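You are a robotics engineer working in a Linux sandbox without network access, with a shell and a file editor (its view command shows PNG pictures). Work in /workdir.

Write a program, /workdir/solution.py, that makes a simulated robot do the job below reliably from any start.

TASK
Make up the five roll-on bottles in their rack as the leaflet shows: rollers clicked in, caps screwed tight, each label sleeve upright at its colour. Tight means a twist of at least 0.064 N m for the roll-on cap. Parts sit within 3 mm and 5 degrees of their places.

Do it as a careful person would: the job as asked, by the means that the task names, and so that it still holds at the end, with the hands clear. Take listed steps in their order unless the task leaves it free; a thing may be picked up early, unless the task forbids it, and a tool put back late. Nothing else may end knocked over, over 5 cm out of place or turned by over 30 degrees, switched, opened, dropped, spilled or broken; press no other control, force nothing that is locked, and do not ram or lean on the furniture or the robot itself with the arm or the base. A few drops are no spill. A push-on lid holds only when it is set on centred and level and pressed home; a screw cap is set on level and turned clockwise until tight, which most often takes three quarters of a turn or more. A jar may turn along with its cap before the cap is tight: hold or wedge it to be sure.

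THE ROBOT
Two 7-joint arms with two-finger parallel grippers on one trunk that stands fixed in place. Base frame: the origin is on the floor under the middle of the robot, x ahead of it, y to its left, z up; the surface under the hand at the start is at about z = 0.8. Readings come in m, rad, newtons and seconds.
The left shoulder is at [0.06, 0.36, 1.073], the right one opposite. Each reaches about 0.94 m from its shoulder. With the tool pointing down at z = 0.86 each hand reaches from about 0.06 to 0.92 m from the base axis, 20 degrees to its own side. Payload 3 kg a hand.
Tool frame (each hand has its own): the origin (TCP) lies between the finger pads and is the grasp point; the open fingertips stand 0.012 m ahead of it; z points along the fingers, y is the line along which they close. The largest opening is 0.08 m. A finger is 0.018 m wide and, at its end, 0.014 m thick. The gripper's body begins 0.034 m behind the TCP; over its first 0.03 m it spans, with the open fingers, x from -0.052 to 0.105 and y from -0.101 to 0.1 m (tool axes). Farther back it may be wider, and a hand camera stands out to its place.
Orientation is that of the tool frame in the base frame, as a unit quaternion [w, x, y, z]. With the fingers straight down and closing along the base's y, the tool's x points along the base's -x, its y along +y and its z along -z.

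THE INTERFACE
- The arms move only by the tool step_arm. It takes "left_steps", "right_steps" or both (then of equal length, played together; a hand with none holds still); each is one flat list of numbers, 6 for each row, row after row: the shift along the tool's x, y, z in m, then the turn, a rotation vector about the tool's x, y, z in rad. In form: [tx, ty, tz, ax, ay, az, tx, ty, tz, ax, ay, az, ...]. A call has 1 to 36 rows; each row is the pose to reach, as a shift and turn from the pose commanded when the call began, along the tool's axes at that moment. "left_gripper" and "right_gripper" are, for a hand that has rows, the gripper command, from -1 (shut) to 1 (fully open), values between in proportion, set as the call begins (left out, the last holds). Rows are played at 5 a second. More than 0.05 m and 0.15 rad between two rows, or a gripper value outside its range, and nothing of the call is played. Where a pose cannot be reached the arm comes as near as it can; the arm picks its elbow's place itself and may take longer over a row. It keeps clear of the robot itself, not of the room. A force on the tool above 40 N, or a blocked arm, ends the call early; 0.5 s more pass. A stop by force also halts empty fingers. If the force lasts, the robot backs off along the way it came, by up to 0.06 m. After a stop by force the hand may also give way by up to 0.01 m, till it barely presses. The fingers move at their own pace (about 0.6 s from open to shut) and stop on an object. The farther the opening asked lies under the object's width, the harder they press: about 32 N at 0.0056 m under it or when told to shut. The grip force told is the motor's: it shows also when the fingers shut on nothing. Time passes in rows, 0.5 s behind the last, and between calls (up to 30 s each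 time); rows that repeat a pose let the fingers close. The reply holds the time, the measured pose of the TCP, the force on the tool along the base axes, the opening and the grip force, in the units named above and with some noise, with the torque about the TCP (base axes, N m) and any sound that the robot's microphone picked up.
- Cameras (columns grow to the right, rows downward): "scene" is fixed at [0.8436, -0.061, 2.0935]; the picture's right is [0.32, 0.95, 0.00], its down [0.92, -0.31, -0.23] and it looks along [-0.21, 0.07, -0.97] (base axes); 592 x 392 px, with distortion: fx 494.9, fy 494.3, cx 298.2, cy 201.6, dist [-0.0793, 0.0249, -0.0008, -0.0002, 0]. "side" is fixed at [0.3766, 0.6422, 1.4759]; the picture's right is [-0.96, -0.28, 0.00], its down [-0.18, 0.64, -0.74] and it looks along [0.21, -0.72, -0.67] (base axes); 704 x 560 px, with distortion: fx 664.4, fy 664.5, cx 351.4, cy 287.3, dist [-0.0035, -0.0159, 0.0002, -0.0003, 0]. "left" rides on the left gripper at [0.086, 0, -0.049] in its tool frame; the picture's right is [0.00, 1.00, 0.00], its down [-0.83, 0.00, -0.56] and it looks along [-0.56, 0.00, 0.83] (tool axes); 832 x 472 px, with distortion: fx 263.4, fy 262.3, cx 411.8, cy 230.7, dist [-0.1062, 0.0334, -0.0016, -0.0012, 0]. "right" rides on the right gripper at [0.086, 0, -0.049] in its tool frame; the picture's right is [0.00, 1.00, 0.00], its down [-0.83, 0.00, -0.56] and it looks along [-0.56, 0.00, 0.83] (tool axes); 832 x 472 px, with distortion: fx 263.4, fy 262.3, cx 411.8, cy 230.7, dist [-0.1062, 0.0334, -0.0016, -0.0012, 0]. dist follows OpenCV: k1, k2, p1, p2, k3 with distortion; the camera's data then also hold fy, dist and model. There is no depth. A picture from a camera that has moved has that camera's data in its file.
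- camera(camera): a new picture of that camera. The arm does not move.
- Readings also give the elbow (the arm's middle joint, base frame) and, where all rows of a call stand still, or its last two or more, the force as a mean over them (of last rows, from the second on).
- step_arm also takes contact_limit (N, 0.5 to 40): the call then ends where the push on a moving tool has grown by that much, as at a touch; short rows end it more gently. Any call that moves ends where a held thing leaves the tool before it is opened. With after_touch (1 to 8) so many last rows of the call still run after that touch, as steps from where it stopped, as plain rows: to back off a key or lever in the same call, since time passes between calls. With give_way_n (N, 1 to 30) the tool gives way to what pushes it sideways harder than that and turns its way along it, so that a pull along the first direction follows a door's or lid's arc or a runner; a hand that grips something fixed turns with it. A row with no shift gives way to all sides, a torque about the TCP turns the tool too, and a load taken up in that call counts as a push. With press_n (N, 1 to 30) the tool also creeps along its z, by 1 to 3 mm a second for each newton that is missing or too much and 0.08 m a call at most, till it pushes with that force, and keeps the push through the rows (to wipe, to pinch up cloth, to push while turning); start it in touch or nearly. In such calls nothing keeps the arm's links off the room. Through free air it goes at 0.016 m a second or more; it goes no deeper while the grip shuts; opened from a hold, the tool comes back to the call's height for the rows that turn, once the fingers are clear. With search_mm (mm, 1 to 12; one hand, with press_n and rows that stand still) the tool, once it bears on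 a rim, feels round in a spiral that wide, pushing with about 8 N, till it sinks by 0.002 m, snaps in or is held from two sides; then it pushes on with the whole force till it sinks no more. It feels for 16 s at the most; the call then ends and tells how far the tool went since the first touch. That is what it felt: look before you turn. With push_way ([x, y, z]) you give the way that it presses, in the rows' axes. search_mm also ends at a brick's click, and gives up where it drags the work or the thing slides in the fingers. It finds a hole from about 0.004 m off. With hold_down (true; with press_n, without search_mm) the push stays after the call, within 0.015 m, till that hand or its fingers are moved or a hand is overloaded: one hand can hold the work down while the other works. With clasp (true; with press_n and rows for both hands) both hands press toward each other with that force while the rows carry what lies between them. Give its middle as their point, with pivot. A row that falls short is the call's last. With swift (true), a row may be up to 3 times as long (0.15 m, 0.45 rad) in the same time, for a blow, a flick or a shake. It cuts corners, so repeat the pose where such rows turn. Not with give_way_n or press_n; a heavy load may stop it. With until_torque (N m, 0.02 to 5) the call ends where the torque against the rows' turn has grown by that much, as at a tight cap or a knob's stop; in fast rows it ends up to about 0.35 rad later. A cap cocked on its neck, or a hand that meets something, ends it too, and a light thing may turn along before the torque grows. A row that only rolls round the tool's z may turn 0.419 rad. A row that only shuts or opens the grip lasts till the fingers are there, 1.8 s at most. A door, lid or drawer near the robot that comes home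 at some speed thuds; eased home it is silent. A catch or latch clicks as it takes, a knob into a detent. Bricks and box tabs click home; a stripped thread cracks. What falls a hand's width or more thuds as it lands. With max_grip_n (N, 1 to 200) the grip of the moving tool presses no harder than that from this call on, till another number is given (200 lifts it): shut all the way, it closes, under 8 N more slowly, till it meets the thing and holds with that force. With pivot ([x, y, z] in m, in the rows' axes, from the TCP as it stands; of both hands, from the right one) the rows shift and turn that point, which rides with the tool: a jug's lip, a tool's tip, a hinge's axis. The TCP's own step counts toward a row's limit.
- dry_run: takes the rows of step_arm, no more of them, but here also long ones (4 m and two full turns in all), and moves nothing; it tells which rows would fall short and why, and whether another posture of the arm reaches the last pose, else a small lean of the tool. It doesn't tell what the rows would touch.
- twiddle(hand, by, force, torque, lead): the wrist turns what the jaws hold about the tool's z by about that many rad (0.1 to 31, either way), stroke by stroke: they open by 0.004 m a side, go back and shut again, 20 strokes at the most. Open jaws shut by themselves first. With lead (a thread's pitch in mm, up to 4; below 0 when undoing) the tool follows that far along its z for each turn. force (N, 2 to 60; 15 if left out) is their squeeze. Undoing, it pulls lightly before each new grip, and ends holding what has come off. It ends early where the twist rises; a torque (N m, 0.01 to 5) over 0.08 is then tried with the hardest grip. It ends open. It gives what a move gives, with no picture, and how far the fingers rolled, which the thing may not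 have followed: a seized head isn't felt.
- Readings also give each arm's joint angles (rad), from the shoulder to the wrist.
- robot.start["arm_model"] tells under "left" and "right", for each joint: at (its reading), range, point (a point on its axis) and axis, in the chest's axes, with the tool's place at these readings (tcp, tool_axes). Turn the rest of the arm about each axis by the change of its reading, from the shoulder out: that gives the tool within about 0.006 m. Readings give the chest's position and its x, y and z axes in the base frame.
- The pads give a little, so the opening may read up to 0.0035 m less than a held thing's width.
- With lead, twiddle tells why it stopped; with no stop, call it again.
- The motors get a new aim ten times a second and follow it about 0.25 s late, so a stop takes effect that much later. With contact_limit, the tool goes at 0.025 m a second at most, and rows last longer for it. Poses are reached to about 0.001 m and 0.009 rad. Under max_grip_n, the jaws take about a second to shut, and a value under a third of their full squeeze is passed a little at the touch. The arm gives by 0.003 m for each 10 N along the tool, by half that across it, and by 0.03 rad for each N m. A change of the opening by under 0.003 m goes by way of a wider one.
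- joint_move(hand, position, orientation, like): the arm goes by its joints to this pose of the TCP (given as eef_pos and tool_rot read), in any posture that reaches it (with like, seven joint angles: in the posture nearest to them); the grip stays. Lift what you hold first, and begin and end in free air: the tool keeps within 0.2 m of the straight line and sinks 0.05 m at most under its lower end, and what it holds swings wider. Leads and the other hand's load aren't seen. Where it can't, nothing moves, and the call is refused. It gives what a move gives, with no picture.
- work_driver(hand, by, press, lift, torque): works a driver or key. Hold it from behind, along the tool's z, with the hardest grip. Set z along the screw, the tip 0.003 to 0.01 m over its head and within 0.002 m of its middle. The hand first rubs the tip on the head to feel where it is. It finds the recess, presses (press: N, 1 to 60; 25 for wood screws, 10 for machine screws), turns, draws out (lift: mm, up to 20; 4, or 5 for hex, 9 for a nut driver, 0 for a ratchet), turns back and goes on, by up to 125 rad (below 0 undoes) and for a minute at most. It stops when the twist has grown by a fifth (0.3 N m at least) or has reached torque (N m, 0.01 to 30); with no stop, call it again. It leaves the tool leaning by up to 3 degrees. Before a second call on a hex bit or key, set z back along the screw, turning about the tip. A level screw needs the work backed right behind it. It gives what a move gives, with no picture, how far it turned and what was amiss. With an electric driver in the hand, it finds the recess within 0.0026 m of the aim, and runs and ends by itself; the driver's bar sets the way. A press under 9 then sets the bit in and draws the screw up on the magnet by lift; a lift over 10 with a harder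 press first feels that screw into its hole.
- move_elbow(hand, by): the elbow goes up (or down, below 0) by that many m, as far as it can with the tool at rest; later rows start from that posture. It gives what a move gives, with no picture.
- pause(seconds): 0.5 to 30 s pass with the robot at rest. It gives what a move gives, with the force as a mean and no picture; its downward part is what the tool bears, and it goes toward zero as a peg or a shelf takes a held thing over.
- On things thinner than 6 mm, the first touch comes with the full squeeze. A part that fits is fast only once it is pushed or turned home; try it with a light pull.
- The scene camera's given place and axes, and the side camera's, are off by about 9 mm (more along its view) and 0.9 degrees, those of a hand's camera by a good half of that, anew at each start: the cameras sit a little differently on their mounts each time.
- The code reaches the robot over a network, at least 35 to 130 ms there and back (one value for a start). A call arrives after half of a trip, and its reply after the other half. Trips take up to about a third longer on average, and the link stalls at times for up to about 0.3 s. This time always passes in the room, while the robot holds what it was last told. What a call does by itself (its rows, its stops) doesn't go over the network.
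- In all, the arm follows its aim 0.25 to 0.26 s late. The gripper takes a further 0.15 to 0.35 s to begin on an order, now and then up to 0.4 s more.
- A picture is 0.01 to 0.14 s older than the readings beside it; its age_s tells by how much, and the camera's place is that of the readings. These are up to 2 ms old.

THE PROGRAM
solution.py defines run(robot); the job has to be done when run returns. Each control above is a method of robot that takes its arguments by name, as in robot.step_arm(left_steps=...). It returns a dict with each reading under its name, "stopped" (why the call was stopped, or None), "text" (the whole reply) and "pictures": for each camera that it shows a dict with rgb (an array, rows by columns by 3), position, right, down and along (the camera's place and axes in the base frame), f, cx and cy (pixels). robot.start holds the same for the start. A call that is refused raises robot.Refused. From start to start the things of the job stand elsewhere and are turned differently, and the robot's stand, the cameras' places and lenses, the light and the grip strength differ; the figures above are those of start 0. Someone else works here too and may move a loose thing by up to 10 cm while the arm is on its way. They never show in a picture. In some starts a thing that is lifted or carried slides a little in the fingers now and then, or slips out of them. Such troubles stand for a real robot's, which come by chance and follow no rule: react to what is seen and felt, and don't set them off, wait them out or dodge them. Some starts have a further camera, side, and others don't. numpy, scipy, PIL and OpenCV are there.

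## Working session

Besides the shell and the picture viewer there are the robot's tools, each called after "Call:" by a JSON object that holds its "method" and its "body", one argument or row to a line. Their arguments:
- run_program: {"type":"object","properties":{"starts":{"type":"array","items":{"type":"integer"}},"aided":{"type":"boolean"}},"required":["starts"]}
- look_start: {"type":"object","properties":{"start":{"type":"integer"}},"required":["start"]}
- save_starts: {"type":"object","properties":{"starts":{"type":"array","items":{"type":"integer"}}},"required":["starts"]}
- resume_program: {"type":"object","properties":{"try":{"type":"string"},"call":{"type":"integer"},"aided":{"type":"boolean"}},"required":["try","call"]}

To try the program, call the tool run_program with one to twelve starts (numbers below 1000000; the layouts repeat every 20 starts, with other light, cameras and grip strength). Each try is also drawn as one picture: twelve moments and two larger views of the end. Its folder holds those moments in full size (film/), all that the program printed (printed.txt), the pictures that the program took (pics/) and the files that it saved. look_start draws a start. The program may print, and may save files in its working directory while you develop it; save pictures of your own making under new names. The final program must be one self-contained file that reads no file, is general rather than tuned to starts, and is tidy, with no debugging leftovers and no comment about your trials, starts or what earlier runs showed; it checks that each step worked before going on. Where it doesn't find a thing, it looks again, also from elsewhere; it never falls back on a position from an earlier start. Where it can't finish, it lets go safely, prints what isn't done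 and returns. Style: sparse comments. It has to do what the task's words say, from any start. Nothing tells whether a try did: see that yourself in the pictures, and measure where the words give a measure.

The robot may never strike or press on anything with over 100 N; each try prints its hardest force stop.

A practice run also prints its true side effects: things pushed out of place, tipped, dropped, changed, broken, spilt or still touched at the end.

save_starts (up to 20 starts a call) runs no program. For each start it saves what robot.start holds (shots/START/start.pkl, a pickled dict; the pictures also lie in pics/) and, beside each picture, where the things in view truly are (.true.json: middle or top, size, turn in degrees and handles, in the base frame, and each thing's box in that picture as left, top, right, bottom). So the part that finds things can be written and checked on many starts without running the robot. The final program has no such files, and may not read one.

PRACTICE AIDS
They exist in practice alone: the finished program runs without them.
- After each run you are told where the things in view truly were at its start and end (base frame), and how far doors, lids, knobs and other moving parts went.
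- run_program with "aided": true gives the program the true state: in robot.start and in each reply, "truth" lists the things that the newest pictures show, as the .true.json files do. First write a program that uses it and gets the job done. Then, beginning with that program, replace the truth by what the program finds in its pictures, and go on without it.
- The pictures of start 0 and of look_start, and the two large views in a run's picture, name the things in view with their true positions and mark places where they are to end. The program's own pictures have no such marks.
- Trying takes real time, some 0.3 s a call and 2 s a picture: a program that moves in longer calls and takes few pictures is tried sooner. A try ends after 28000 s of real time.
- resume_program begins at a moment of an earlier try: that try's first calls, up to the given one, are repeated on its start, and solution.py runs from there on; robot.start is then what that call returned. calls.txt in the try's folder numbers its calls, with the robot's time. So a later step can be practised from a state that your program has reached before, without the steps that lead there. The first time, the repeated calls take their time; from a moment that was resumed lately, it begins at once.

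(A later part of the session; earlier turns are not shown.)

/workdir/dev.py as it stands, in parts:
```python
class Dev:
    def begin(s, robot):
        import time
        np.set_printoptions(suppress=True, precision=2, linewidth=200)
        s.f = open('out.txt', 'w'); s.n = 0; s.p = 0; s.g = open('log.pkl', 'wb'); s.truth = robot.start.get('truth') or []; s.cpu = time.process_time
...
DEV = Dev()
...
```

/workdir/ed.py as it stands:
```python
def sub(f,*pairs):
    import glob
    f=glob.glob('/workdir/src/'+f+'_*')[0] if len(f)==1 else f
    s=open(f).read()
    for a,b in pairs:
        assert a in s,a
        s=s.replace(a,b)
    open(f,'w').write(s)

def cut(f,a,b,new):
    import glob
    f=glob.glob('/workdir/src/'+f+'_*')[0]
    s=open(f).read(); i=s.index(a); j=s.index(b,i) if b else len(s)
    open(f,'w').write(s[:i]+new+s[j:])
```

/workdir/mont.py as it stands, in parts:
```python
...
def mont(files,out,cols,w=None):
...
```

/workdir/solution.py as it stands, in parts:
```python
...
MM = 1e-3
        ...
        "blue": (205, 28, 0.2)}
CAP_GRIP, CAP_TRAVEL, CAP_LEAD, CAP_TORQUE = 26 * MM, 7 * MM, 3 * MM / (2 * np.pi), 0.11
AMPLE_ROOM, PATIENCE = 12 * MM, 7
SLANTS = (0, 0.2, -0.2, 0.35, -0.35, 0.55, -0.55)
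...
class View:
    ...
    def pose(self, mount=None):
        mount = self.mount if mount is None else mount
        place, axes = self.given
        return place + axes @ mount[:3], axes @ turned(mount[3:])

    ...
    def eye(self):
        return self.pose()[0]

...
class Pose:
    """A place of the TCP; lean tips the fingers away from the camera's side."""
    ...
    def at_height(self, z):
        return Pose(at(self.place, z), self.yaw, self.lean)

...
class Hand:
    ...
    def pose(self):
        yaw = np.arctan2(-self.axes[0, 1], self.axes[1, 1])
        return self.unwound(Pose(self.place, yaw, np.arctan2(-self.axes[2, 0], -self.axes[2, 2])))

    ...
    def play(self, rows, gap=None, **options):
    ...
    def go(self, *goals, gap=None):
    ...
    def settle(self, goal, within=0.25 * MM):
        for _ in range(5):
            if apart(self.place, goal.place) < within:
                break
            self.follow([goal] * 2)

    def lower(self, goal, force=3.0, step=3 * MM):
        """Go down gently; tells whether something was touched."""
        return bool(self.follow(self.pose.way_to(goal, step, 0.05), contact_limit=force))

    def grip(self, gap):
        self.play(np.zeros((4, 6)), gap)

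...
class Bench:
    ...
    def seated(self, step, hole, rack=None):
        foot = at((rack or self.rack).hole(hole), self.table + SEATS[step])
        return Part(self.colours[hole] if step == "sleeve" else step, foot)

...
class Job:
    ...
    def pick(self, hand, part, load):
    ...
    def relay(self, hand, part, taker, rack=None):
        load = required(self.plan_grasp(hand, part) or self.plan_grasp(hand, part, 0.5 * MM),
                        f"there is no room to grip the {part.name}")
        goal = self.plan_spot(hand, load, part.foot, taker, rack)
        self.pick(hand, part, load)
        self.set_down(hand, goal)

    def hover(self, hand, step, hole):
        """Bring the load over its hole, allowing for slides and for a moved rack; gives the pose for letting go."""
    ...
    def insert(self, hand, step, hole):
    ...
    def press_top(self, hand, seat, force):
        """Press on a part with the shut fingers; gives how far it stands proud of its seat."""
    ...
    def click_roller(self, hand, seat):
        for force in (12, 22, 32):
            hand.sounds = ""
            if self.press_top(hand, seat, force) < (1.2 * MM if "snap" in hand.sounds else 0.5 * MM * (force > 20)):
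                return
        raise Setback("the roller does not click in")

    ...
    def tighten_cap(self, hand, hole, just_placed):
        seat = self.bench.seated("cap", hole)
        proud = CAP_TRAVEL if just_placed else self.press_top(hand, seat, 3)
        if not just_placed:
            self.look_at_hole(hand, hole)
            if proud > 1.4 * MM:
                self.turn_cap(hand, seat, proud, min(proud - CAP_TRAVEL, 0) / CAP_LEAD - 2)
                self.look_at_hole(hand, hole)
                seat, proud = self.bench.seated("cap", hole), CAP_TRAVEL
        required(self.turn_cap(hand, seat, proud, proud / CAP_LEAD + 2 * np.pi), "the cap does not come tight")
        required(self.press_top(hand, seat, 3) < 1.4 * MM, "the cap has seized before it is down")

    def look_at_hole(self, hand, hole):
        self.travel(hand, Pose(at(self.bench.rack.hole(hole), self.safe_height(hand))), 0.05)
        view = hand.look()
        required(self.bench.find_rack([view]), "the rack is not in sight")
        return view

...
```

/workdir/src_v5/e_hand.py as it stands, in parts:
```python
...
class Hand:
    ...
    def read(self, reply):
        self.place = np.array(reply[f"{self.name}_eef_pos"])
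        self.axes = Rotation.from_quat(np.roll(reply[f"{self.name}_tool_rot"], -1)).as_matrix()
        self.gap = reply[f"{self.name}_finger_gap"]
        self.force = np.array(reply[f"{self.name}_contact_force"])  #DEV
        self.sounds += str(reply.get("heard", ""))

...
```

View /workdir/runs/024_start209/film.png

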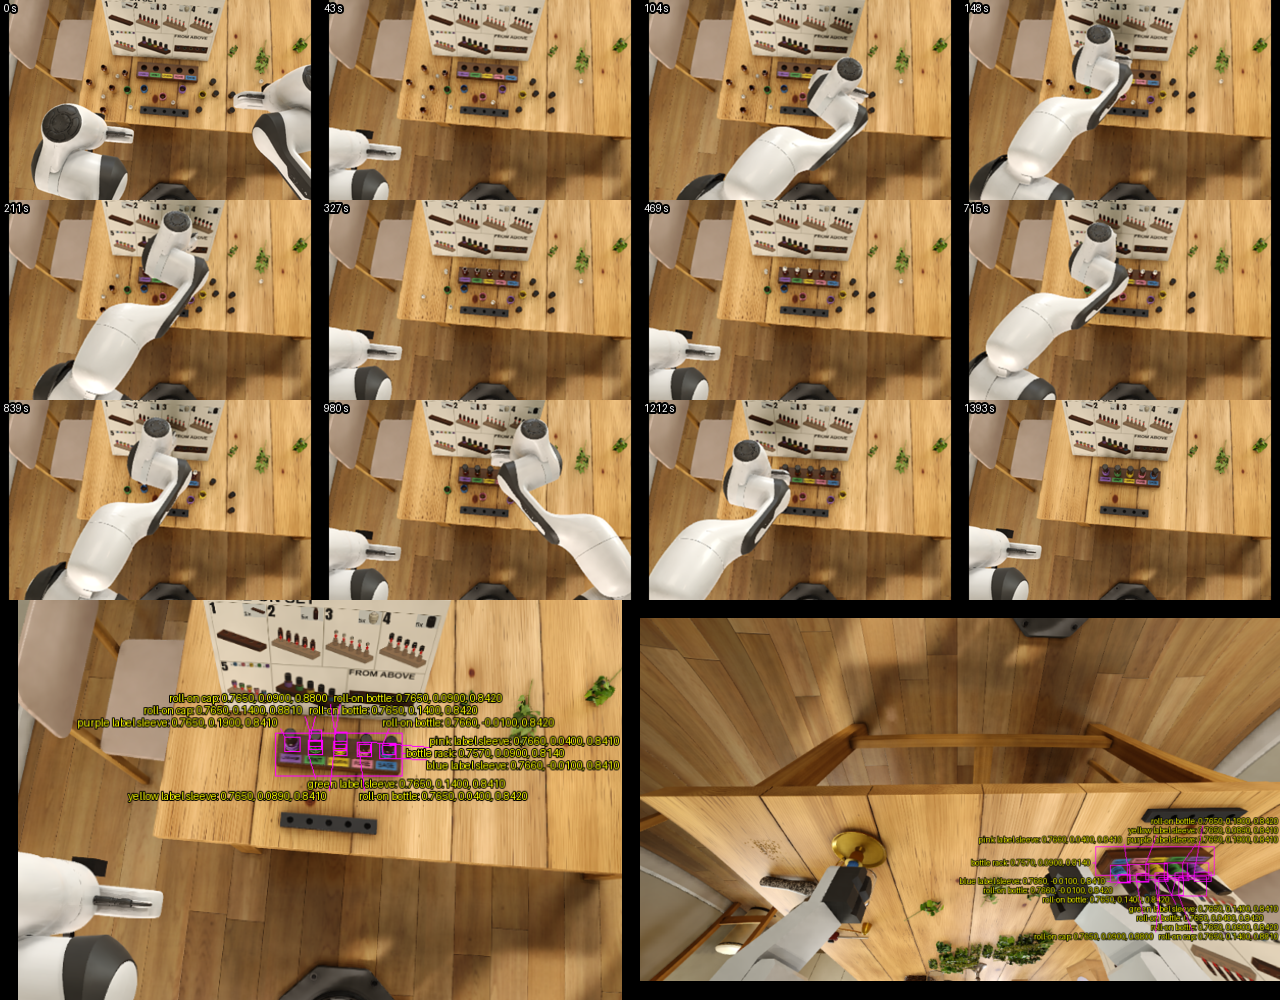

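```bash
cd /workdir && cat mont.py; cat > ends.py <<'E'
import sys,glob,cv2,numpy as np
run=sys.argv[1];ims=[]
for d in sorted(glob.glob(f'runs/{run}_*')):
    f=sorted(glob.glob(d+'/pics/*.png'),key=lambda x:int(x.split('/')[-1].split('_')[0]))[-1]
    im=cv2.rotate(cv2.imread(f),cv2.ROTATE_180)[60:400,110:730].copy()
    im=(255*(im/255)**.75).astype(np.uint8)
    cv2.putText(im,d[-8:],(5,20),0,.7,(255,255,0),2);ims.append(im)
while len(ims)%3: ims.append(ims[0]*0)
cv2.imwrite('tmp/ends.png',np.vstack([np.hstack(ims[k:k+3]) for k in range(0,len(ims),3)]))
E
python - 024 < ends.py
```

```text
import sys,cv2,numpy as np
def mont(files,out,cols,w=None):
    ims=[cv2.imread(f) if isinstance(f,str) else f for f in files]
    ims=[i for i in ims if i is not None]
    if w: ims=[cv2.resize(i,(w,int(i.shape[0]*w/i.shape[1])),interpolation=cv2.INTER_AREA if w<i.shape[1] else cv2.INTER_CUBIC) for i in ims]
    H=max(i.shape[0] for i in ims);W=max(i.shape[1] for i in ims)
    rows=(len(ims)+cols-1)//cols
    M=np.zeros((rows*H,cols*W,3),np.uint8)
    for k,i in enumerate(ims): M[k//cols*H:k//cols*H+i.shape[0],k%cols*W:k%cols*W+i.shape[1]]=i
    cv2.imwrite(out,M)
if __name__=='__main__':
    mont(sys.argv[4:],sys.argv[1],int(sys.argv[2]),int(sys.argv[3]) or None)
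```

View /workdir/tmp/ends.png

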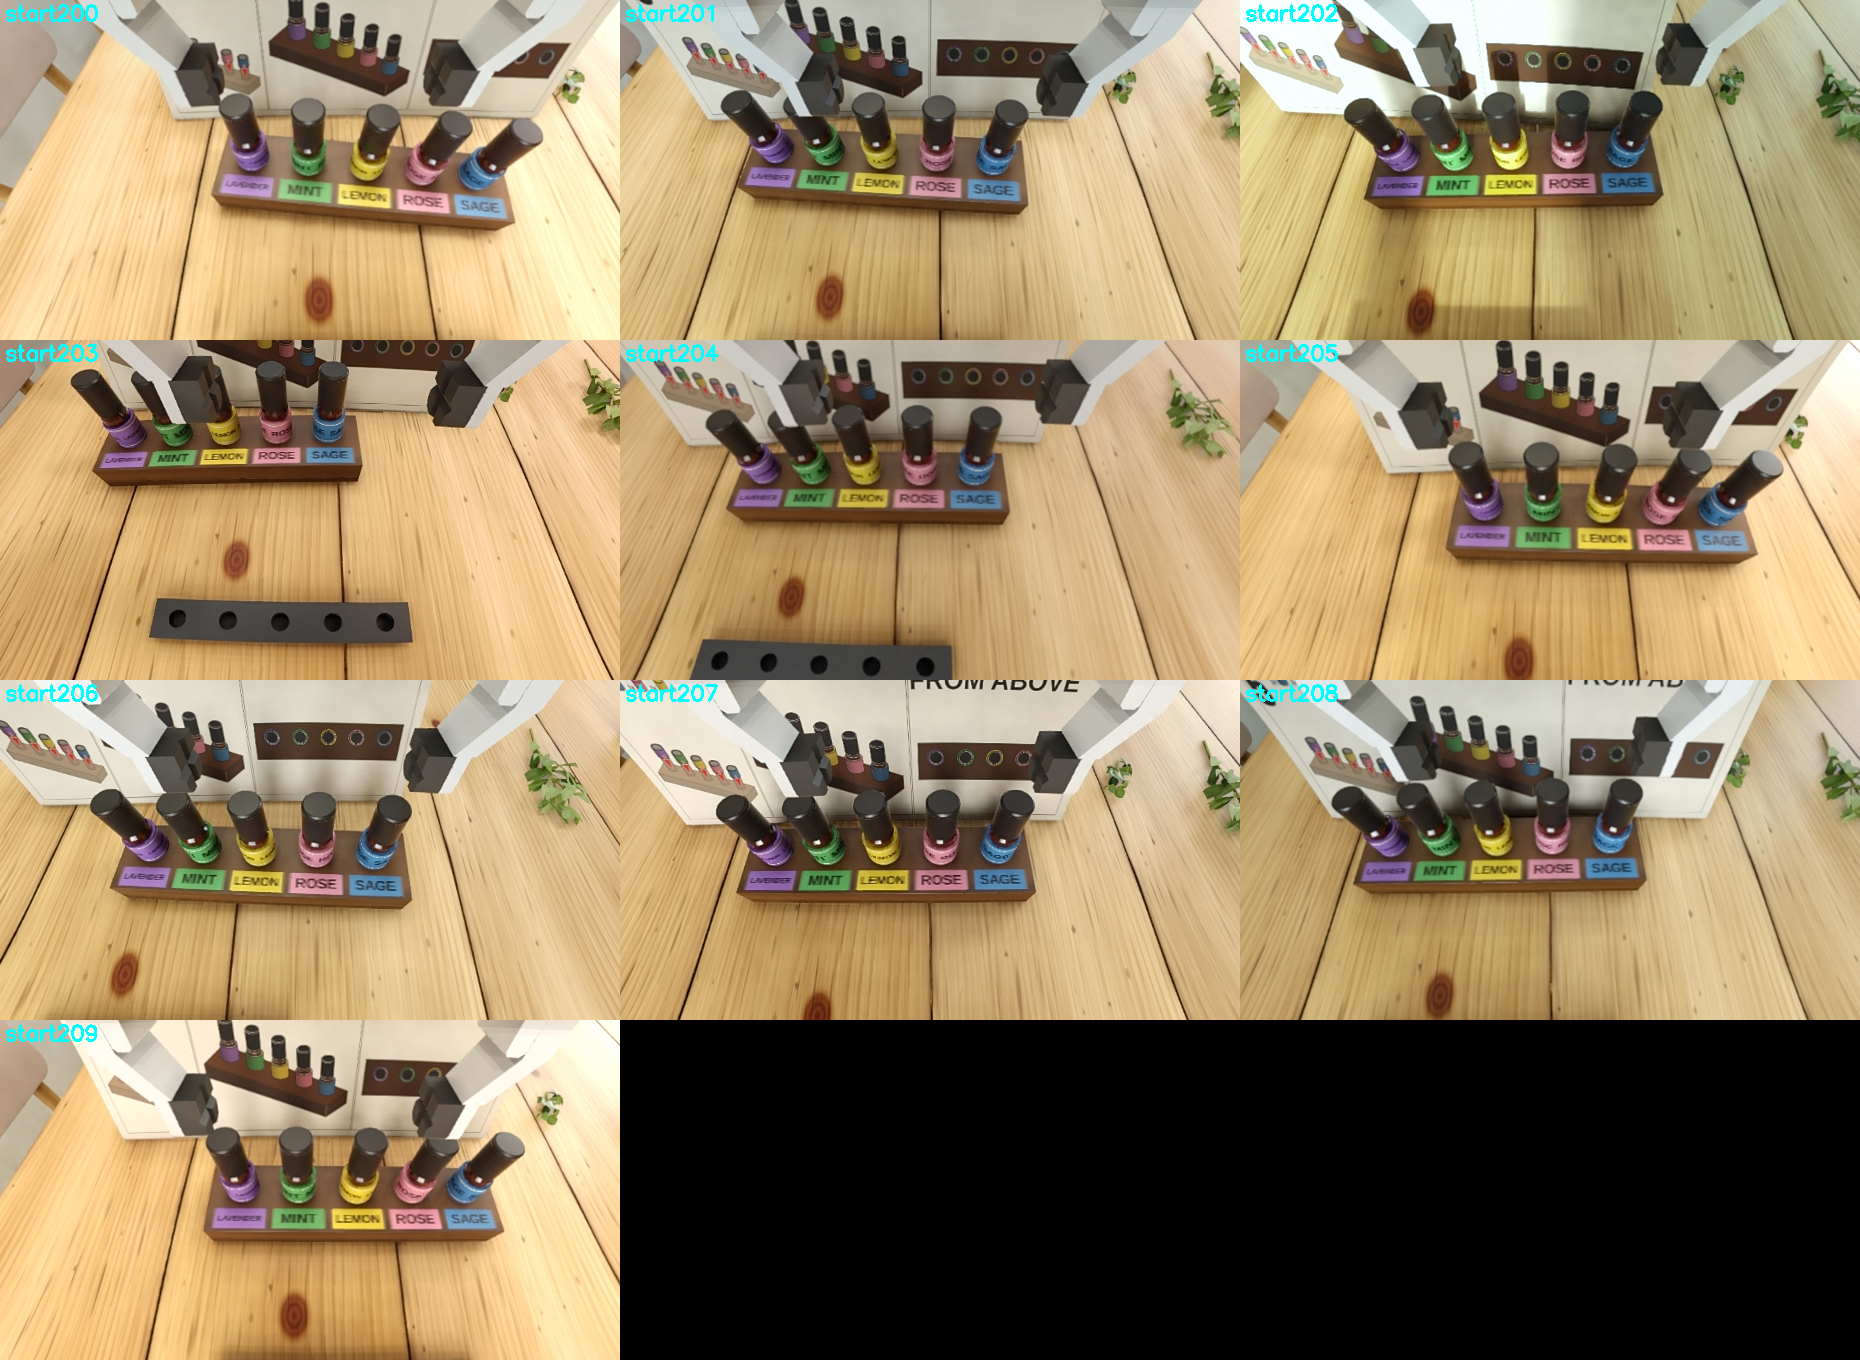

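```bash
cd /workdir && cat > seq.py <<'E'
import sys,glob,cv2,json,numpy as np
from mont import mont
d=glob.glob('runs/'+sys.argv[1])[0]
F=[x for x in sorted(glob.glob(d+'/pics/*.png'),key=lambda x:int(x.split('/')[-1].split('_')[0])) if '/000_' not in x]
C=[l.split() for l in open(d+'/calls.txt') if 'camera' in l]
if len(sys.argv)==2:
    print(len(F),len(C));print(' '.join(f"{k}:{c[0]}{f.split('_')[-1][0]}" for k,(f,c) in enumerate(zip(F,C))))
else:
    ims=[]
    for k in map(int,sys.argv[2:]):
        im=cv2.rotate(cv2.imread(F[k]),cv2.ROTATE_180).copy();cv2.putText(im,f'p{k} call {C[k][0]} {C[k][1]}s',(5,25),0,.9,(255,0,0),2);ims.append(im)
    mont(ims,'tmp/seq.png',3,620)
E
python - 024_start200 < seq.py; python - 024_start209 < seq.py; ls runs/024_start200/pics | head -8
```

```text
114 114
0:3l 1:5l 2:7l 3:12l 4:14l 5:16l 6:18l 7:20l 8:23r 9:25r 10:27r 11:29r 12:31r 13:33r 14:35r 15:37r 16:40l 17:44l 18:48l 19:53l 20:55l 21:58l 22:63l 23:73l 24:75l 25:79l 26:83l 27:92l 28:94l 29:97l 30:102l 31:112l 32:114l 33:117l 34:122l 35:130l 36:141l 37:143l 38:146l 39:150l 40:163l 41:166r 42:170r 43:175r 44:189r 45:191r 46:195r 47:200r 48:212r 49:214r 50:218r 51:227r 52:235r 53:238l 54:242l 55:246l 56:264l 57:266l 58:268l 59:270l 60:273r 61:275r 62:277r 63:279r 64:282l 65:290l 66:292l 67:295l 68:301l 69:344l 70:346l 71:349l 72:355l 73:396l 74:398l 75:402l 76:409l 77:468l 78:471r 79:474r 80:478r 81:515r 82:517r 83:520r 84:525r 85:582r 86:585l 87:589l 88:592l 89:602l 90:605r 91:609r 92:612r 93:622r 94:624r 95:627r 96:632r 97:642r 98:644r 99:648r 100:652r 101:662r 102:664r 103:667r 104:671r 105:681r 106:683r 107:685r 108:687r 109:689r 110:692l 111:694l 112:696l 113:698l
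131 131
0:3l 1:5l 2:7l 3:12l 4:14l 5:16l 6:18l 7:20l 8:23r 9:25r 10:27r 11:29r 12:31r 13:33r 14:35r 15:37r 16:40l 17:45l 18:52l 19:57l 20:69l 21:71l 22:74l 23:78l 24:88l 25:90l 26:94l 27:101l 28:110l 29:112l 30:116l 31:124l 32:133l 33:135l 34:138l 35:144l 36:152l 37:163l 38:165l 39:168l 40:175l 41:181l 42:183l 43:187l 44:193l 45:195l 46:197l 47:199l 48:202r 49:204r 50:206r 51:208r 52:211l 53:215l 54:220l 55:233l 56:235l 57:239l 58:247l 59:260l 60:262l 61:267l 62:272l 63:288l 64:291r 65:296r 66:300r 67:313r 68:316r 69:318r 70:320r 71:322r 72:325l 73:327l 74:329l 75:331l 76:333l 77:338l 78:344l 79:348l 80:353l 81:362l 82:375l 83:377l 84:381l 85:386l 86:435l 87:437l 88:441l 89:450l 90:497l 91:499l 92:503l 93:512l 94:554l 95:557r 96:560r 97:567r 98:614r 99:617l 100:621l 101:626l 102:679l 103:681l 104:684l 105:690l 106:700l 107:702l 108:706l 109:710l 110:719l 111:721l 112:725l 113:729l 114:739l 115:741l 116:744l 117:752l 118:762l 119:766r 120:770r 121:774r 122:779r 123:781r 124:783r 125:785r 126:787r 127:790l 128:792l 129:794l 130:796l
000_left.json
000_left.png
000_right.json
000_right.png
000_scene.json
000_scene.png
000_side.json
000_side.png
```

```bash
cd /workdir && sed -n 244,292p runs/024_start200/calls.txt | tr '\n' ';'; python - 024_start200 53 54 55 59 64 65 < seq.py; cp tmp/seq.png tmp/seq1.png;  python - 024_start209 41 42 43 44 45 47 51 71 72 73 74 76 77 78 79 < seq.py
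```

```text
244 398.1 s step_arm;245 399.4 s step_arm;246 399.5 s camera;247 401.5 s step_arm;248 402.5 s step_arm;249 403.4 s step_arm;250 404.4 s step_arm;251 405.4 s step_arm;252 407.1 s step_arm;253 408.9 s step_arm;254 410.2 s step_arm;255 412.0 s step_arm;256 414.4 s step_arm;257 415.9 s step_arm;258 417.3 s step_arm;259 420.0 s step_arm;260 421.4 s step_arm;261 422.7 s step_arm;262 426.0 s step_arm;263 428.8 s step_arm;264 428.8 s camera;265 430.8 s step_arm;266 430.8 s camera;267 432.9 s step_arm;268 433.0 s camera;269 435.0 s step_arm;270 435.0 s camera;271 438.6 s step_arm;272 441.1 s step_arm;273 441.2 s camera;274 443.1 s step_arm;275 443.2 s camera;276 445.2 s step_arm;277 445.2 s camera;278 447.4 s step_arm;279 447.4 s camera;280 453.1 s step_arm;281 457.0 s step_arm;282 457.0 s camera;283 458.5 s step_arm;284 460.4 s step_arm;285 462.9 s step_arm;286 464.2 s step_arm;287 465.6 s step_arm;288 468.4 s step_arm;289 469.7 s step_arm;290 469.8 s camera;291 472.9 s step_arm;292 473.0 s camera;
```

View /workdir/tmp/seq1.png

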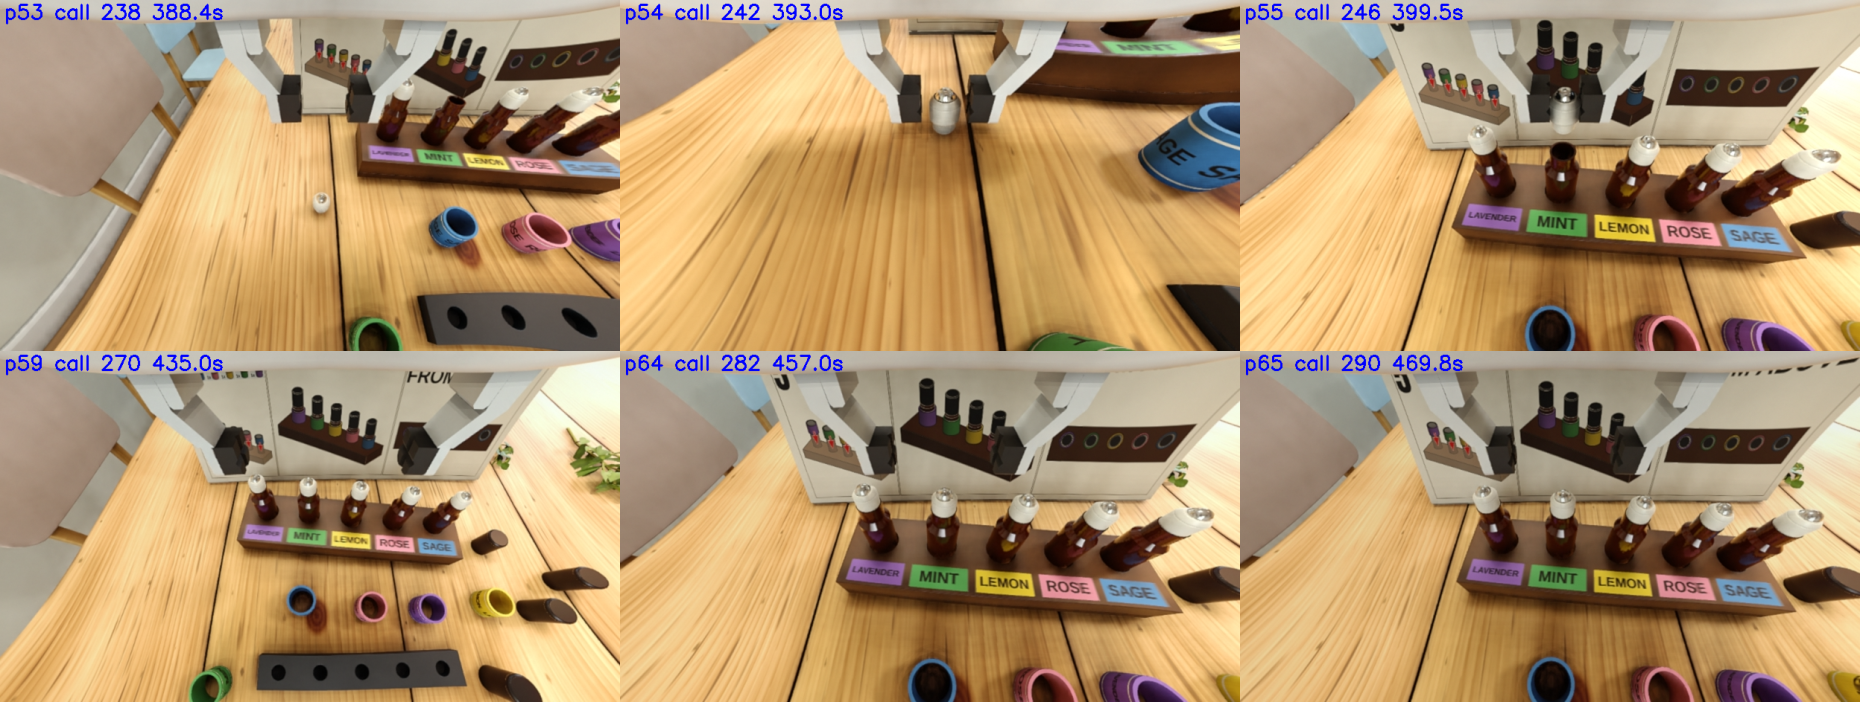

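View /workdir/tmp/seq.png

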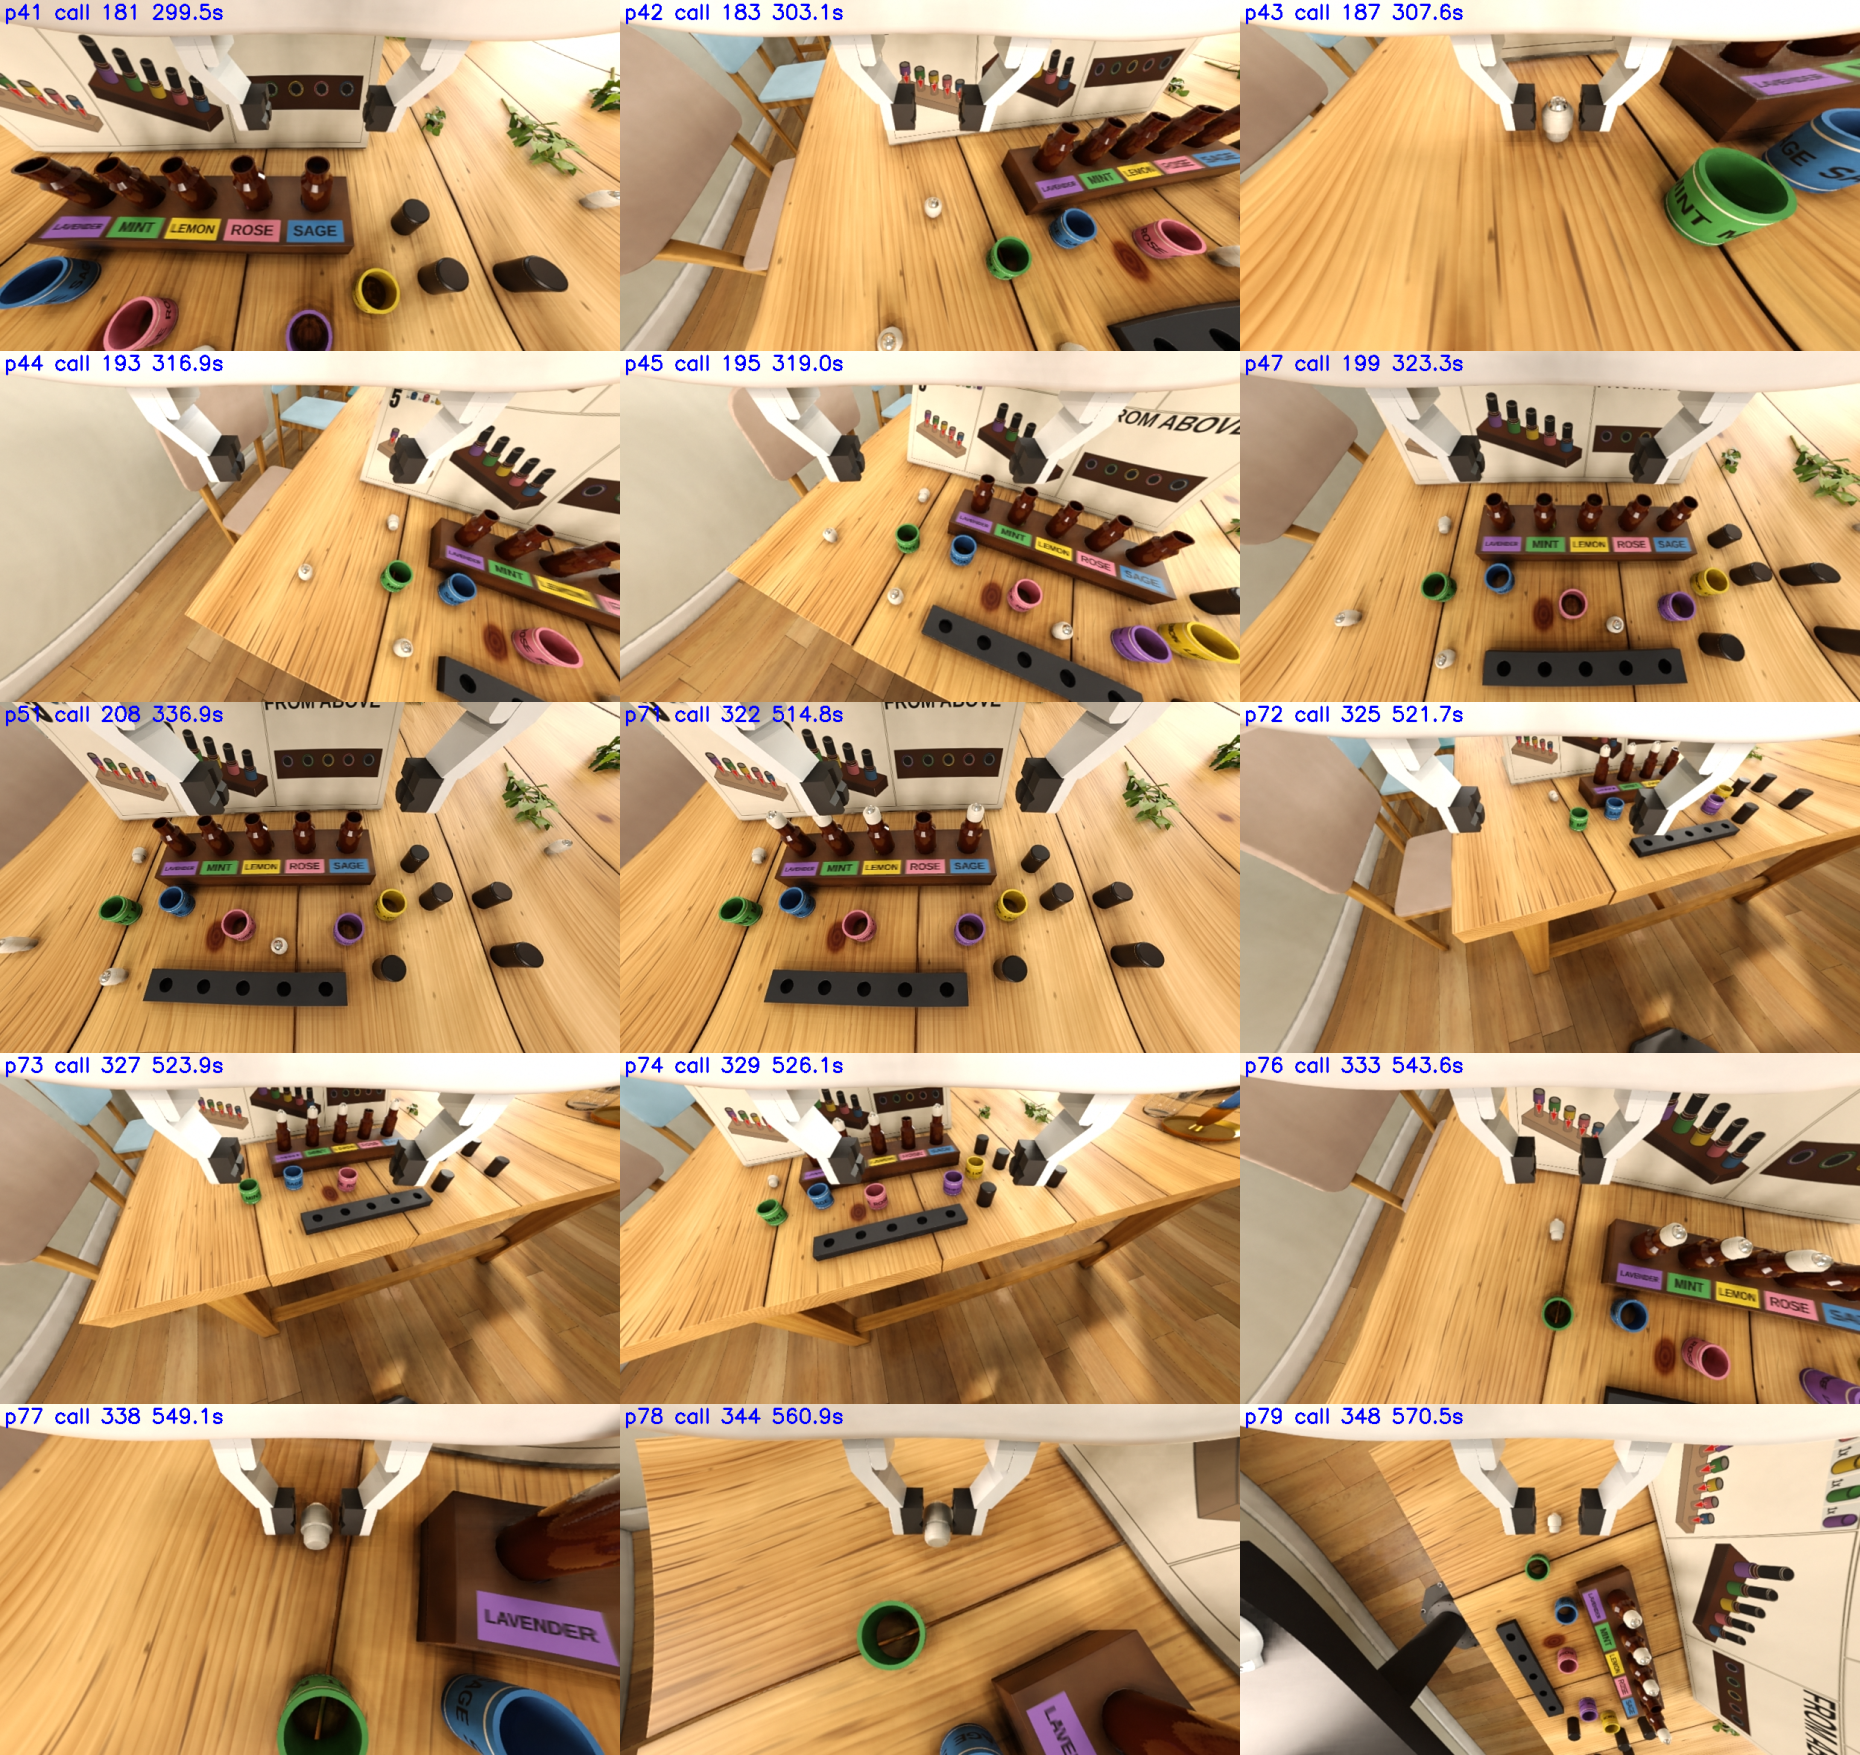

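```bash
cd /workdir; python - <<'E'
import glob,re,numpy as np
for d in sorted(glob.glob('runs/02[013]_*')):
    L=open(d+'/out.txt').read().split('\n');o=[];h=[l.split()[-1] for l in L if 'rack height' in l];c=[]
    for k,l in enumerate(L):
        if 'proud roller' in l:
            p=L[k-1];f=re.search(r'conta=(\d+)',p).group(1)
            o.append(l.split()[-1]+('*' if 'snap' in p else '')+('' if f=='12' else '@'+f))
        elif 'snap' in l and 'proud roller' not in L[k+1]: o.append('SNAP')
        if 'proud cap' in l: c.append(l.split()[-1])
    print(d[5:],h,' '.join(o[:12]),'| cap',' '.join(c))
E
```

```text
020_start22 ['828.3'] SNAP -0.2 SNAP 0.3 -0.0@22 SNAP -0.0 0.1* SNAP -0.1 | cap 0.5 0.7 0.4 0.5 0.7
020_start23 ['828.2'] SNAP 0.1 0.2@22 SNAP 0.1 0.2@22 SNAP 0.1 0.2@22 SNAP 0.1 0.3@22 | cap 0.8 0.6 0.6 0.6 0.5
020_start25 ['828.4']  | cap 
020_start27 ['828.1'] SNAP 0.2 0.2@22 0.2* 0.3* SNAP 0.3 0.2@22 SNAP 0.2 0.4@22 | cap 0.9 0.9 0.8 0.8 0.8
020_start28 ['828.3'] SNAP 0.1 -0.1@22 SNAP 0.2 -0.0@22 SNAP -0.0 SNAP -0.1 -0.1* | cap 0.3 0.6 0.5 0.6 0.7
020_start29 ['828.2'] SNAP 0.1 0.1@22 SNAP 0.0 0.1@22 SNAP 0.1 0.0@22 SNAP 0.3 0.1@22 | cap 0.6 0.7 0.5 0.5 0.5
020_start30 ['828.3'] SNAP -0.1 SNAP 0.1 0.1@22 SNAP 0.1 -0.1@22 SNAP -0.0 | cap 
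020_start31 ['828.1'] SNAP 0.4 0.2@22 SNAP 0.1 0.3@22 SNAP 0.2 0.3@22 SNAP 0.2 0.1@22 | cap 0.6 0.8 0.8 0.7 0.7
020_start33 ['828.3'] -0.0* SNAP 0.2 -0.0@22 SNAP 0.1 0.2@22 SNAP 0.2 -0.1@22 SNAP -0.0 | cap 0.6 0.7 0.4 0.5 0.6
020_start34 ['828.3'] SNAP 0.1 0.2@22 SNAP -0.1 SNAP 0.1 -0.1@22 SNAP 0.1 -0.0@22 SNAP | cap 0.7 0.5 0.5 0.4 0.6
020_start36 ['828.3'] SNAP -0.0 SNAP 0.1 -0.0@22 SNAP -0.1 SNAP -0.0 -0.2* | cap 0.7 0.5 0.4 0.3 0.5
020_start44 ['828.3'] SNAP -0.0 SNAP 0.2 -0.0@22 SNAP 0.1 0.1@22 SNAP -0.0 | cap 
021_start21 ['828.2'] SNAP 0.0 0.2@22 SNAP 0.2 0.1@22 0.3* 0.2* SNAP 0.2 0.5@22 0.4@32 | cap 0.5 0.6 0.7 0.5 0.7
021_start37 ['828.2'] 0.1* SNAP 0.2 0.0@22 SNAP 0.2 0.3@22 SNAP 0.0 0.0@22 SNAP 0.2 | cap 0.8 0.6 0.6 0.7 0.6
021_start38 ['828.1'] SNAP 0.2 0.1@22 SNAP 0.3 0.2@22 SNAP 0.1 0.1@22 SNAP 0.3 0.3@22 | cap 0.8 0.5 0.7 0.6 0.6
021_start39 ['828.2'] SNAP 0.0 0.2@22 SNAP 0.0 0.0@22 0.0* SNAP 0.2 0.2@22 SNAP 0.0 | cap 0.5 0.8 0.6 0.7 0.6
021_start45 ['828.3'] SNAP -0.0 -0.1* -0.0* -0.1* -0.1* | cap 0.6 0.6 0.5 0.7 0.8
021_start49 ['828.1'] 0.3* 0.2* SNAP 0.2 0.4@22 SNAP 0.2 0.4@22 SNAP 0.4 0.2@22 | cap 0.6 0.8 0.6 0.7 0.9
021_start50 ['828.5'] SNAP -0.1 SNAP -0.4 SNAP -0.3 -0.0* SNAP -0.2 | cap 0.5 0.3 0.4 0.3 0.3
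021_start64 ['828.3'] SNAP -0.1 SNAP -0.0 SNAP 0.2 0.1@22 SNAP -0.1 | cap 
023_start22 ['828.3'] SNAP -0.0 0.2* SNAP 0.1 0.3@22 SNAP -0.0 | cap 
023_start27 ['828.3'] SNAP -0.1 SNAP 0.1 0.2@22 SNAP 0.1 -0.1@22 SNAP -0.0 SNAP -0.1 | cap 0.5 0.4 0.4 0.5
023_start28 ['828.3']  | cap 
023_start33 ['828.3'] SNAP -0.1 0.2* SNAP -0.1 SNAP -0.2 SNAP 0.2 0.2@22 | cap 0.5 0.7 0.5 0.4 0.5
023_start37 ['828.3'] SNAP -0.0 SNAP 0.1 0.2@22 SNAP -0.1 SNAP 0.1 0.1@22 1.4 1.5@22 | cap 
023_start39 ['828.2']  | cap 
023_start45 ['828.3'] SNAP -0.0 SNAP -0.1 SNAP 0.1 0.1@22 SNAP -0.1 SNAP 0.2 0.2@22 | cap 0.4 0.7 0.5 0.5 0.6
023_start64 ['828.3'] SNAP 0.3 -0.0@22 SNAP -0.0 SNAP 0.2 -0.1@22 SNAP 0.1 0.2@22 SNAP | cap 0.6 0.3 0.6 0.5
```

```bash
cd /workdir && python - <<'E'
exec(open('ed.py').read())
sub('g',
("""        for force in (12, 22, 32):
            hand.sounds = ""
            if self.press_top(hand, seat, force) < (1.2 * MM if "snap" in hand.sounds else 0.5 * MM * (force > 20)):
                return
""","""        for force in (12, 22, 32):
            proud = self.press_top(hand, seat, force)
            if (proud < 1.2 * MM and "snap" in hand.sounds) or (proud < 0.8 * MM and force > 20):
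                return
"""),
("""        self.pick(hand, part, load)
        self.insert(hand, step, hole)
""","""        self.pick(hand, part, load)
        hand.sounds = ""
        self.insert(hand, step, hole)
"""),
("""        if not just_placed:
            self.look_at_hole(hand, hole)
        seat = self.bench.seated(step, hole)
""","""        if not just_placed:
            hand.sounds = ""
            self.look_at_hole(hand, hole)
        seat = self.bench.seated(step, hole)
"""),
("proud > 1.4 * MM:","proud > CAP_DOWN:"),("3) < 1.4 * MM,","3) < CAP_DOWN,"),
)
sub('a',("CAP_GRIP, CAP_TRAVEL, CAP_LEAD, CAP_TORQUE = 26 * MM, 7 * MM, 3 * MM / (2 * np.pi), 0.11\n",
"CAP_GRIP, CAP_TRAVEL, CAP_DOWN = 26 * MM, 7 * MM, 1.6 * MM\nCAP_LEAD, CAP_TORQUE = 3 * MM / (2 * np.pi), 0.11\n"))
E
cat exp.py; cat > tmp/e4.py <<'E'

def run(robot):
    DEV.begin(robot)
    job = Job(robot); hand = job.hands[1]
    last = {}
    call = DEV.call
    def keep(h, d, o): last.update(d); call(h, d, o)
    DEV.call = keep
    for x, y in [(0.728, -0.127), (0.73, -0.077), (0.7313, -0.027), (0.733, 0.023), (0.734, 0.073)]:
        top = Pose(np.array([x, y, 0.93]), -0.3)
        hand.go(top, gap=0.04); hand.settle(top)
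        hand.lower(top.at_height(0.8905)); hand.settle(top.at_height(0.8905))
        zero = []
        for _ in range(6):
            hand.play(np.zeros((1, 6))); zero.append(last['right_torque'][2])
        hand.grip(0)
        hand.play(np.zeros((6, 6)), press_n=28, hold_down=True)
        out = []
        for k in range(22):
            hand.play(np.outer([-0.04] * 2, np.eye(6)[5]), press_n=28, hold_down=True)
            out.append('%.2f:%.2f' % (hand.pose.yaw + 0.3, last['right_torque'][2]))
        print('cap', y, 'zero %.3f' % np.mean(zero), ' '.join(out))
        hand.play(np.zeros((6, 6)), press_n=1)
        hand.play(np.zeros((10, 6)), 0.042)
        hand.go(hand.pose.at_height(0.93))
E
python exp.py tmp/e4.py
```

```text
# usage: python exp.py file.py [run call] -> solution.py = dev build + STATE (last checkpoint at or before call) + file (redefines run; job=restore(robot,STATE))
import sys,glob,pickle
s=''.join(open(f).read() for f in sorted(glob.glob('src/*.py')))+open('dev.py').read()+'\n'
if len(sys.argv)>2:
    f=open(f'runs/{sys.argv[2]}/log.pkl','rb');st=None
    while f.peek():
        r=pickle.load(f)
        if r[0]=='state' and r[1]<=int(sys.argv[3]): st=r
    print('state of call',st[1]);s+=f'import pickle\nSTATE=pickle.loads({pickle.dumps(st[2])!r})\n'
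s+=open(sys.argv[1]).read()
open('solution.py','w').write(s); compile(s,'s','exec')
```

Call:
{"method": "resume_program", "body": {
  "try": "024_start205",
  "call": 762,
  "aided": true
}}

```text
start 205: the program ran to its end; ended at 1565 s after 218 calls; force stops 0; side effects: none; picture: runs/025_start205/film.png
truly, at the start (base frame, m): bottle rack middle [0.721, -0.028, 0.814], turned -92.0 degrees; roll-on bottle middle [0.593, 0.142, 0.834], turned 129.0 degrees; purple label sleeve middle [0.626, -0.058, 0.813], turned -85.0 degrees; roll-on bottle middle [0.563, 0.328, 0.834], turned 69.0 degrees; green label sleeve middle [0.655, 0.142, 0.813], turned 6.0 degrees; roll-on bottle middle [0.635, 0.273, 0.834], turned 142.0 degrees; yellow label sleeve middle [0.65, -0.122, 0.813], turned 173.0 degrees; roll-on bottle middle [0.703, 0.187, 0.834], turned 59.0 degrees; pink label sleeve middle [0.64, 0.004, 0.813], turned -77.0 degrees; roll-on bottle middle [0.749, 0.179, 0.834], turned -2.0 degrees; blue label sleeve middle [0.619, 0.066, 0.813], turned -119.0 degrees; roller insert middle [0.682, 0.347, 0.812], turned -99.0 degrees; roll-on cap middle [0.637, -0.262, 0.816], turned -105.0 degrees; roller insert middle [0.593, -0.163, 0.812], turned 173.0 degrees; roll-on cap middle [0.645, -0.32, 0.816], turned -180.0 degrees; roller insert middle [0.583, 0.213, 0.812], turned 37.0 degrees
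truly, at the end (base frame, m): bottle rack middle [0.726, -0.025, 0.814], turned -91.0 degrees; roll-on bottle middle [0.731, -0.126, 0.842], turned 164.0 degrees; purple label sleeve middle [0.736, 0.074, 0.841], turned -43.0 degrees; roll-on bottle middle [0.733, -0.026, 0.842], turned 139.0 degrees; green label sleeve middle [0.735, 0.024, 0.841], turned 48.0 degrees; roll-on bottle middle [0.734, 0.024, 0.842], turned -157.0 degrees; yellow label sleeve middle [0.734, -0.026, 0.841], turned -130.0 degrees; roll-on bottle middle [0.732, -0.076, 0.842], turned 152.0 degrees; pink label sleeve middle [0.732, -0.076, 0.841], turned -22.0 degrees; roll-on bottle middle [0.735, 0.074, 0.842], turned 15.0 degrees; blue label sleeve middle [0.731, -0.126, 0.841], turned -63.0 degrees; roller insert middle [0.735, 0.074, 0.88], turned -83.0 degrees; roll-on cap middle [0.733, -0.026, 0.881], turned -74.0 degrees; roller insert middle [0.733, -0.026, 0.88], turned -162.0 degrees; roll-on cap middle [0.732, -0.076, 0.881], turned -73.0 degrees; roller insert middle [0.734, 0.024, 0.88], turned 56.0 degrees
cap -0.127 zero 0.003 0.04:0.03 0.08:-0.01 0.12:-0.01 0.15:-0.01 0.20:-0.02 0.24:-0.04 0.27:0.01 0.32:0.02 0.36:0.01 0.40:0.01 0.44:0.00 0.48:0.03 0.52:-0.03 0.55:-0.02 0.60:-0.03 0.64:0.00 0.68:-0.02 0.71:-0.02 0.76:0.01 0.80:0.01 0.84:-0.05 0.87:0.03
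cap -0.077 zero -0.007 0.03:-0.04 0.08:-0.01 0.11:-0.01 0.16:-0.06 0.19:-0.01 0.23:-0.05 0.28:-0.03 0.31:-0.02 0.35:-0.04 0.39:0.00 0.44:-0.01 0.47:-0.01 0.51:-0.02 0.56:-0.04 0.60:0.00 0.64:-0.02 0.67:-0.03 0.72:-0.05 0.75:-0.02 0.79:-0.05 0.84:-0.02 0.87:-0.01
cap -0.027 zero 0.015 0.04:-0.04 0.07:-0.04 0.12:-0.02 0.16:0.01 0.20:-0.01 0.24:-0.01 0.28:0.00 0.31:0.00 0.36:-0.01 0.40:-0.01 0.43:-0.03 0.47:0.00 0.51:-0.01 0.56:-0.01 0.60:-0.02 0.64:0.01 0.67:0.03 0.72:-0.04 0.76:-0.02 0.80:-0.01 0.83:0.01 0.88:-0.02
cap 0.023 zero -0.003 0.03:0.01 0.07:0.01 0.11:-0.03 0.15:-0.03 0.19:-0.03 0.23:0.00 0.28:-0.02 0.31:-0.01 0.35:0.00 0.39:0.02 0.43:0.02 0.47:0.00 0.51:-0.02 0.55:-0.01 0.59:-0.05 0.63:0.00 0.67:-0.01 0.71:0.01 0.75:-0.01 0.79:-0.02 0.83:-0.02 0.87:-0.03
cap 0.073 zero -0.003 0.04:-0.02 0.08:-0.02 0.12:-0.04 0.16:-0.04 0.20:-0.01 0.24:0.01 0.28:-0.04 0.32:0.00 0.36:0.00 0.40:-0.01 0.44:-0.01 0.48:-0.04 0.52:0.00 0.55:0.02 0.60:-0.02 0.64:-0.01 0.68:-0.08 0.72:0.00 0.76:-0.01 0.80:0.00 0.84:-0.03 0.88:-0.01
```

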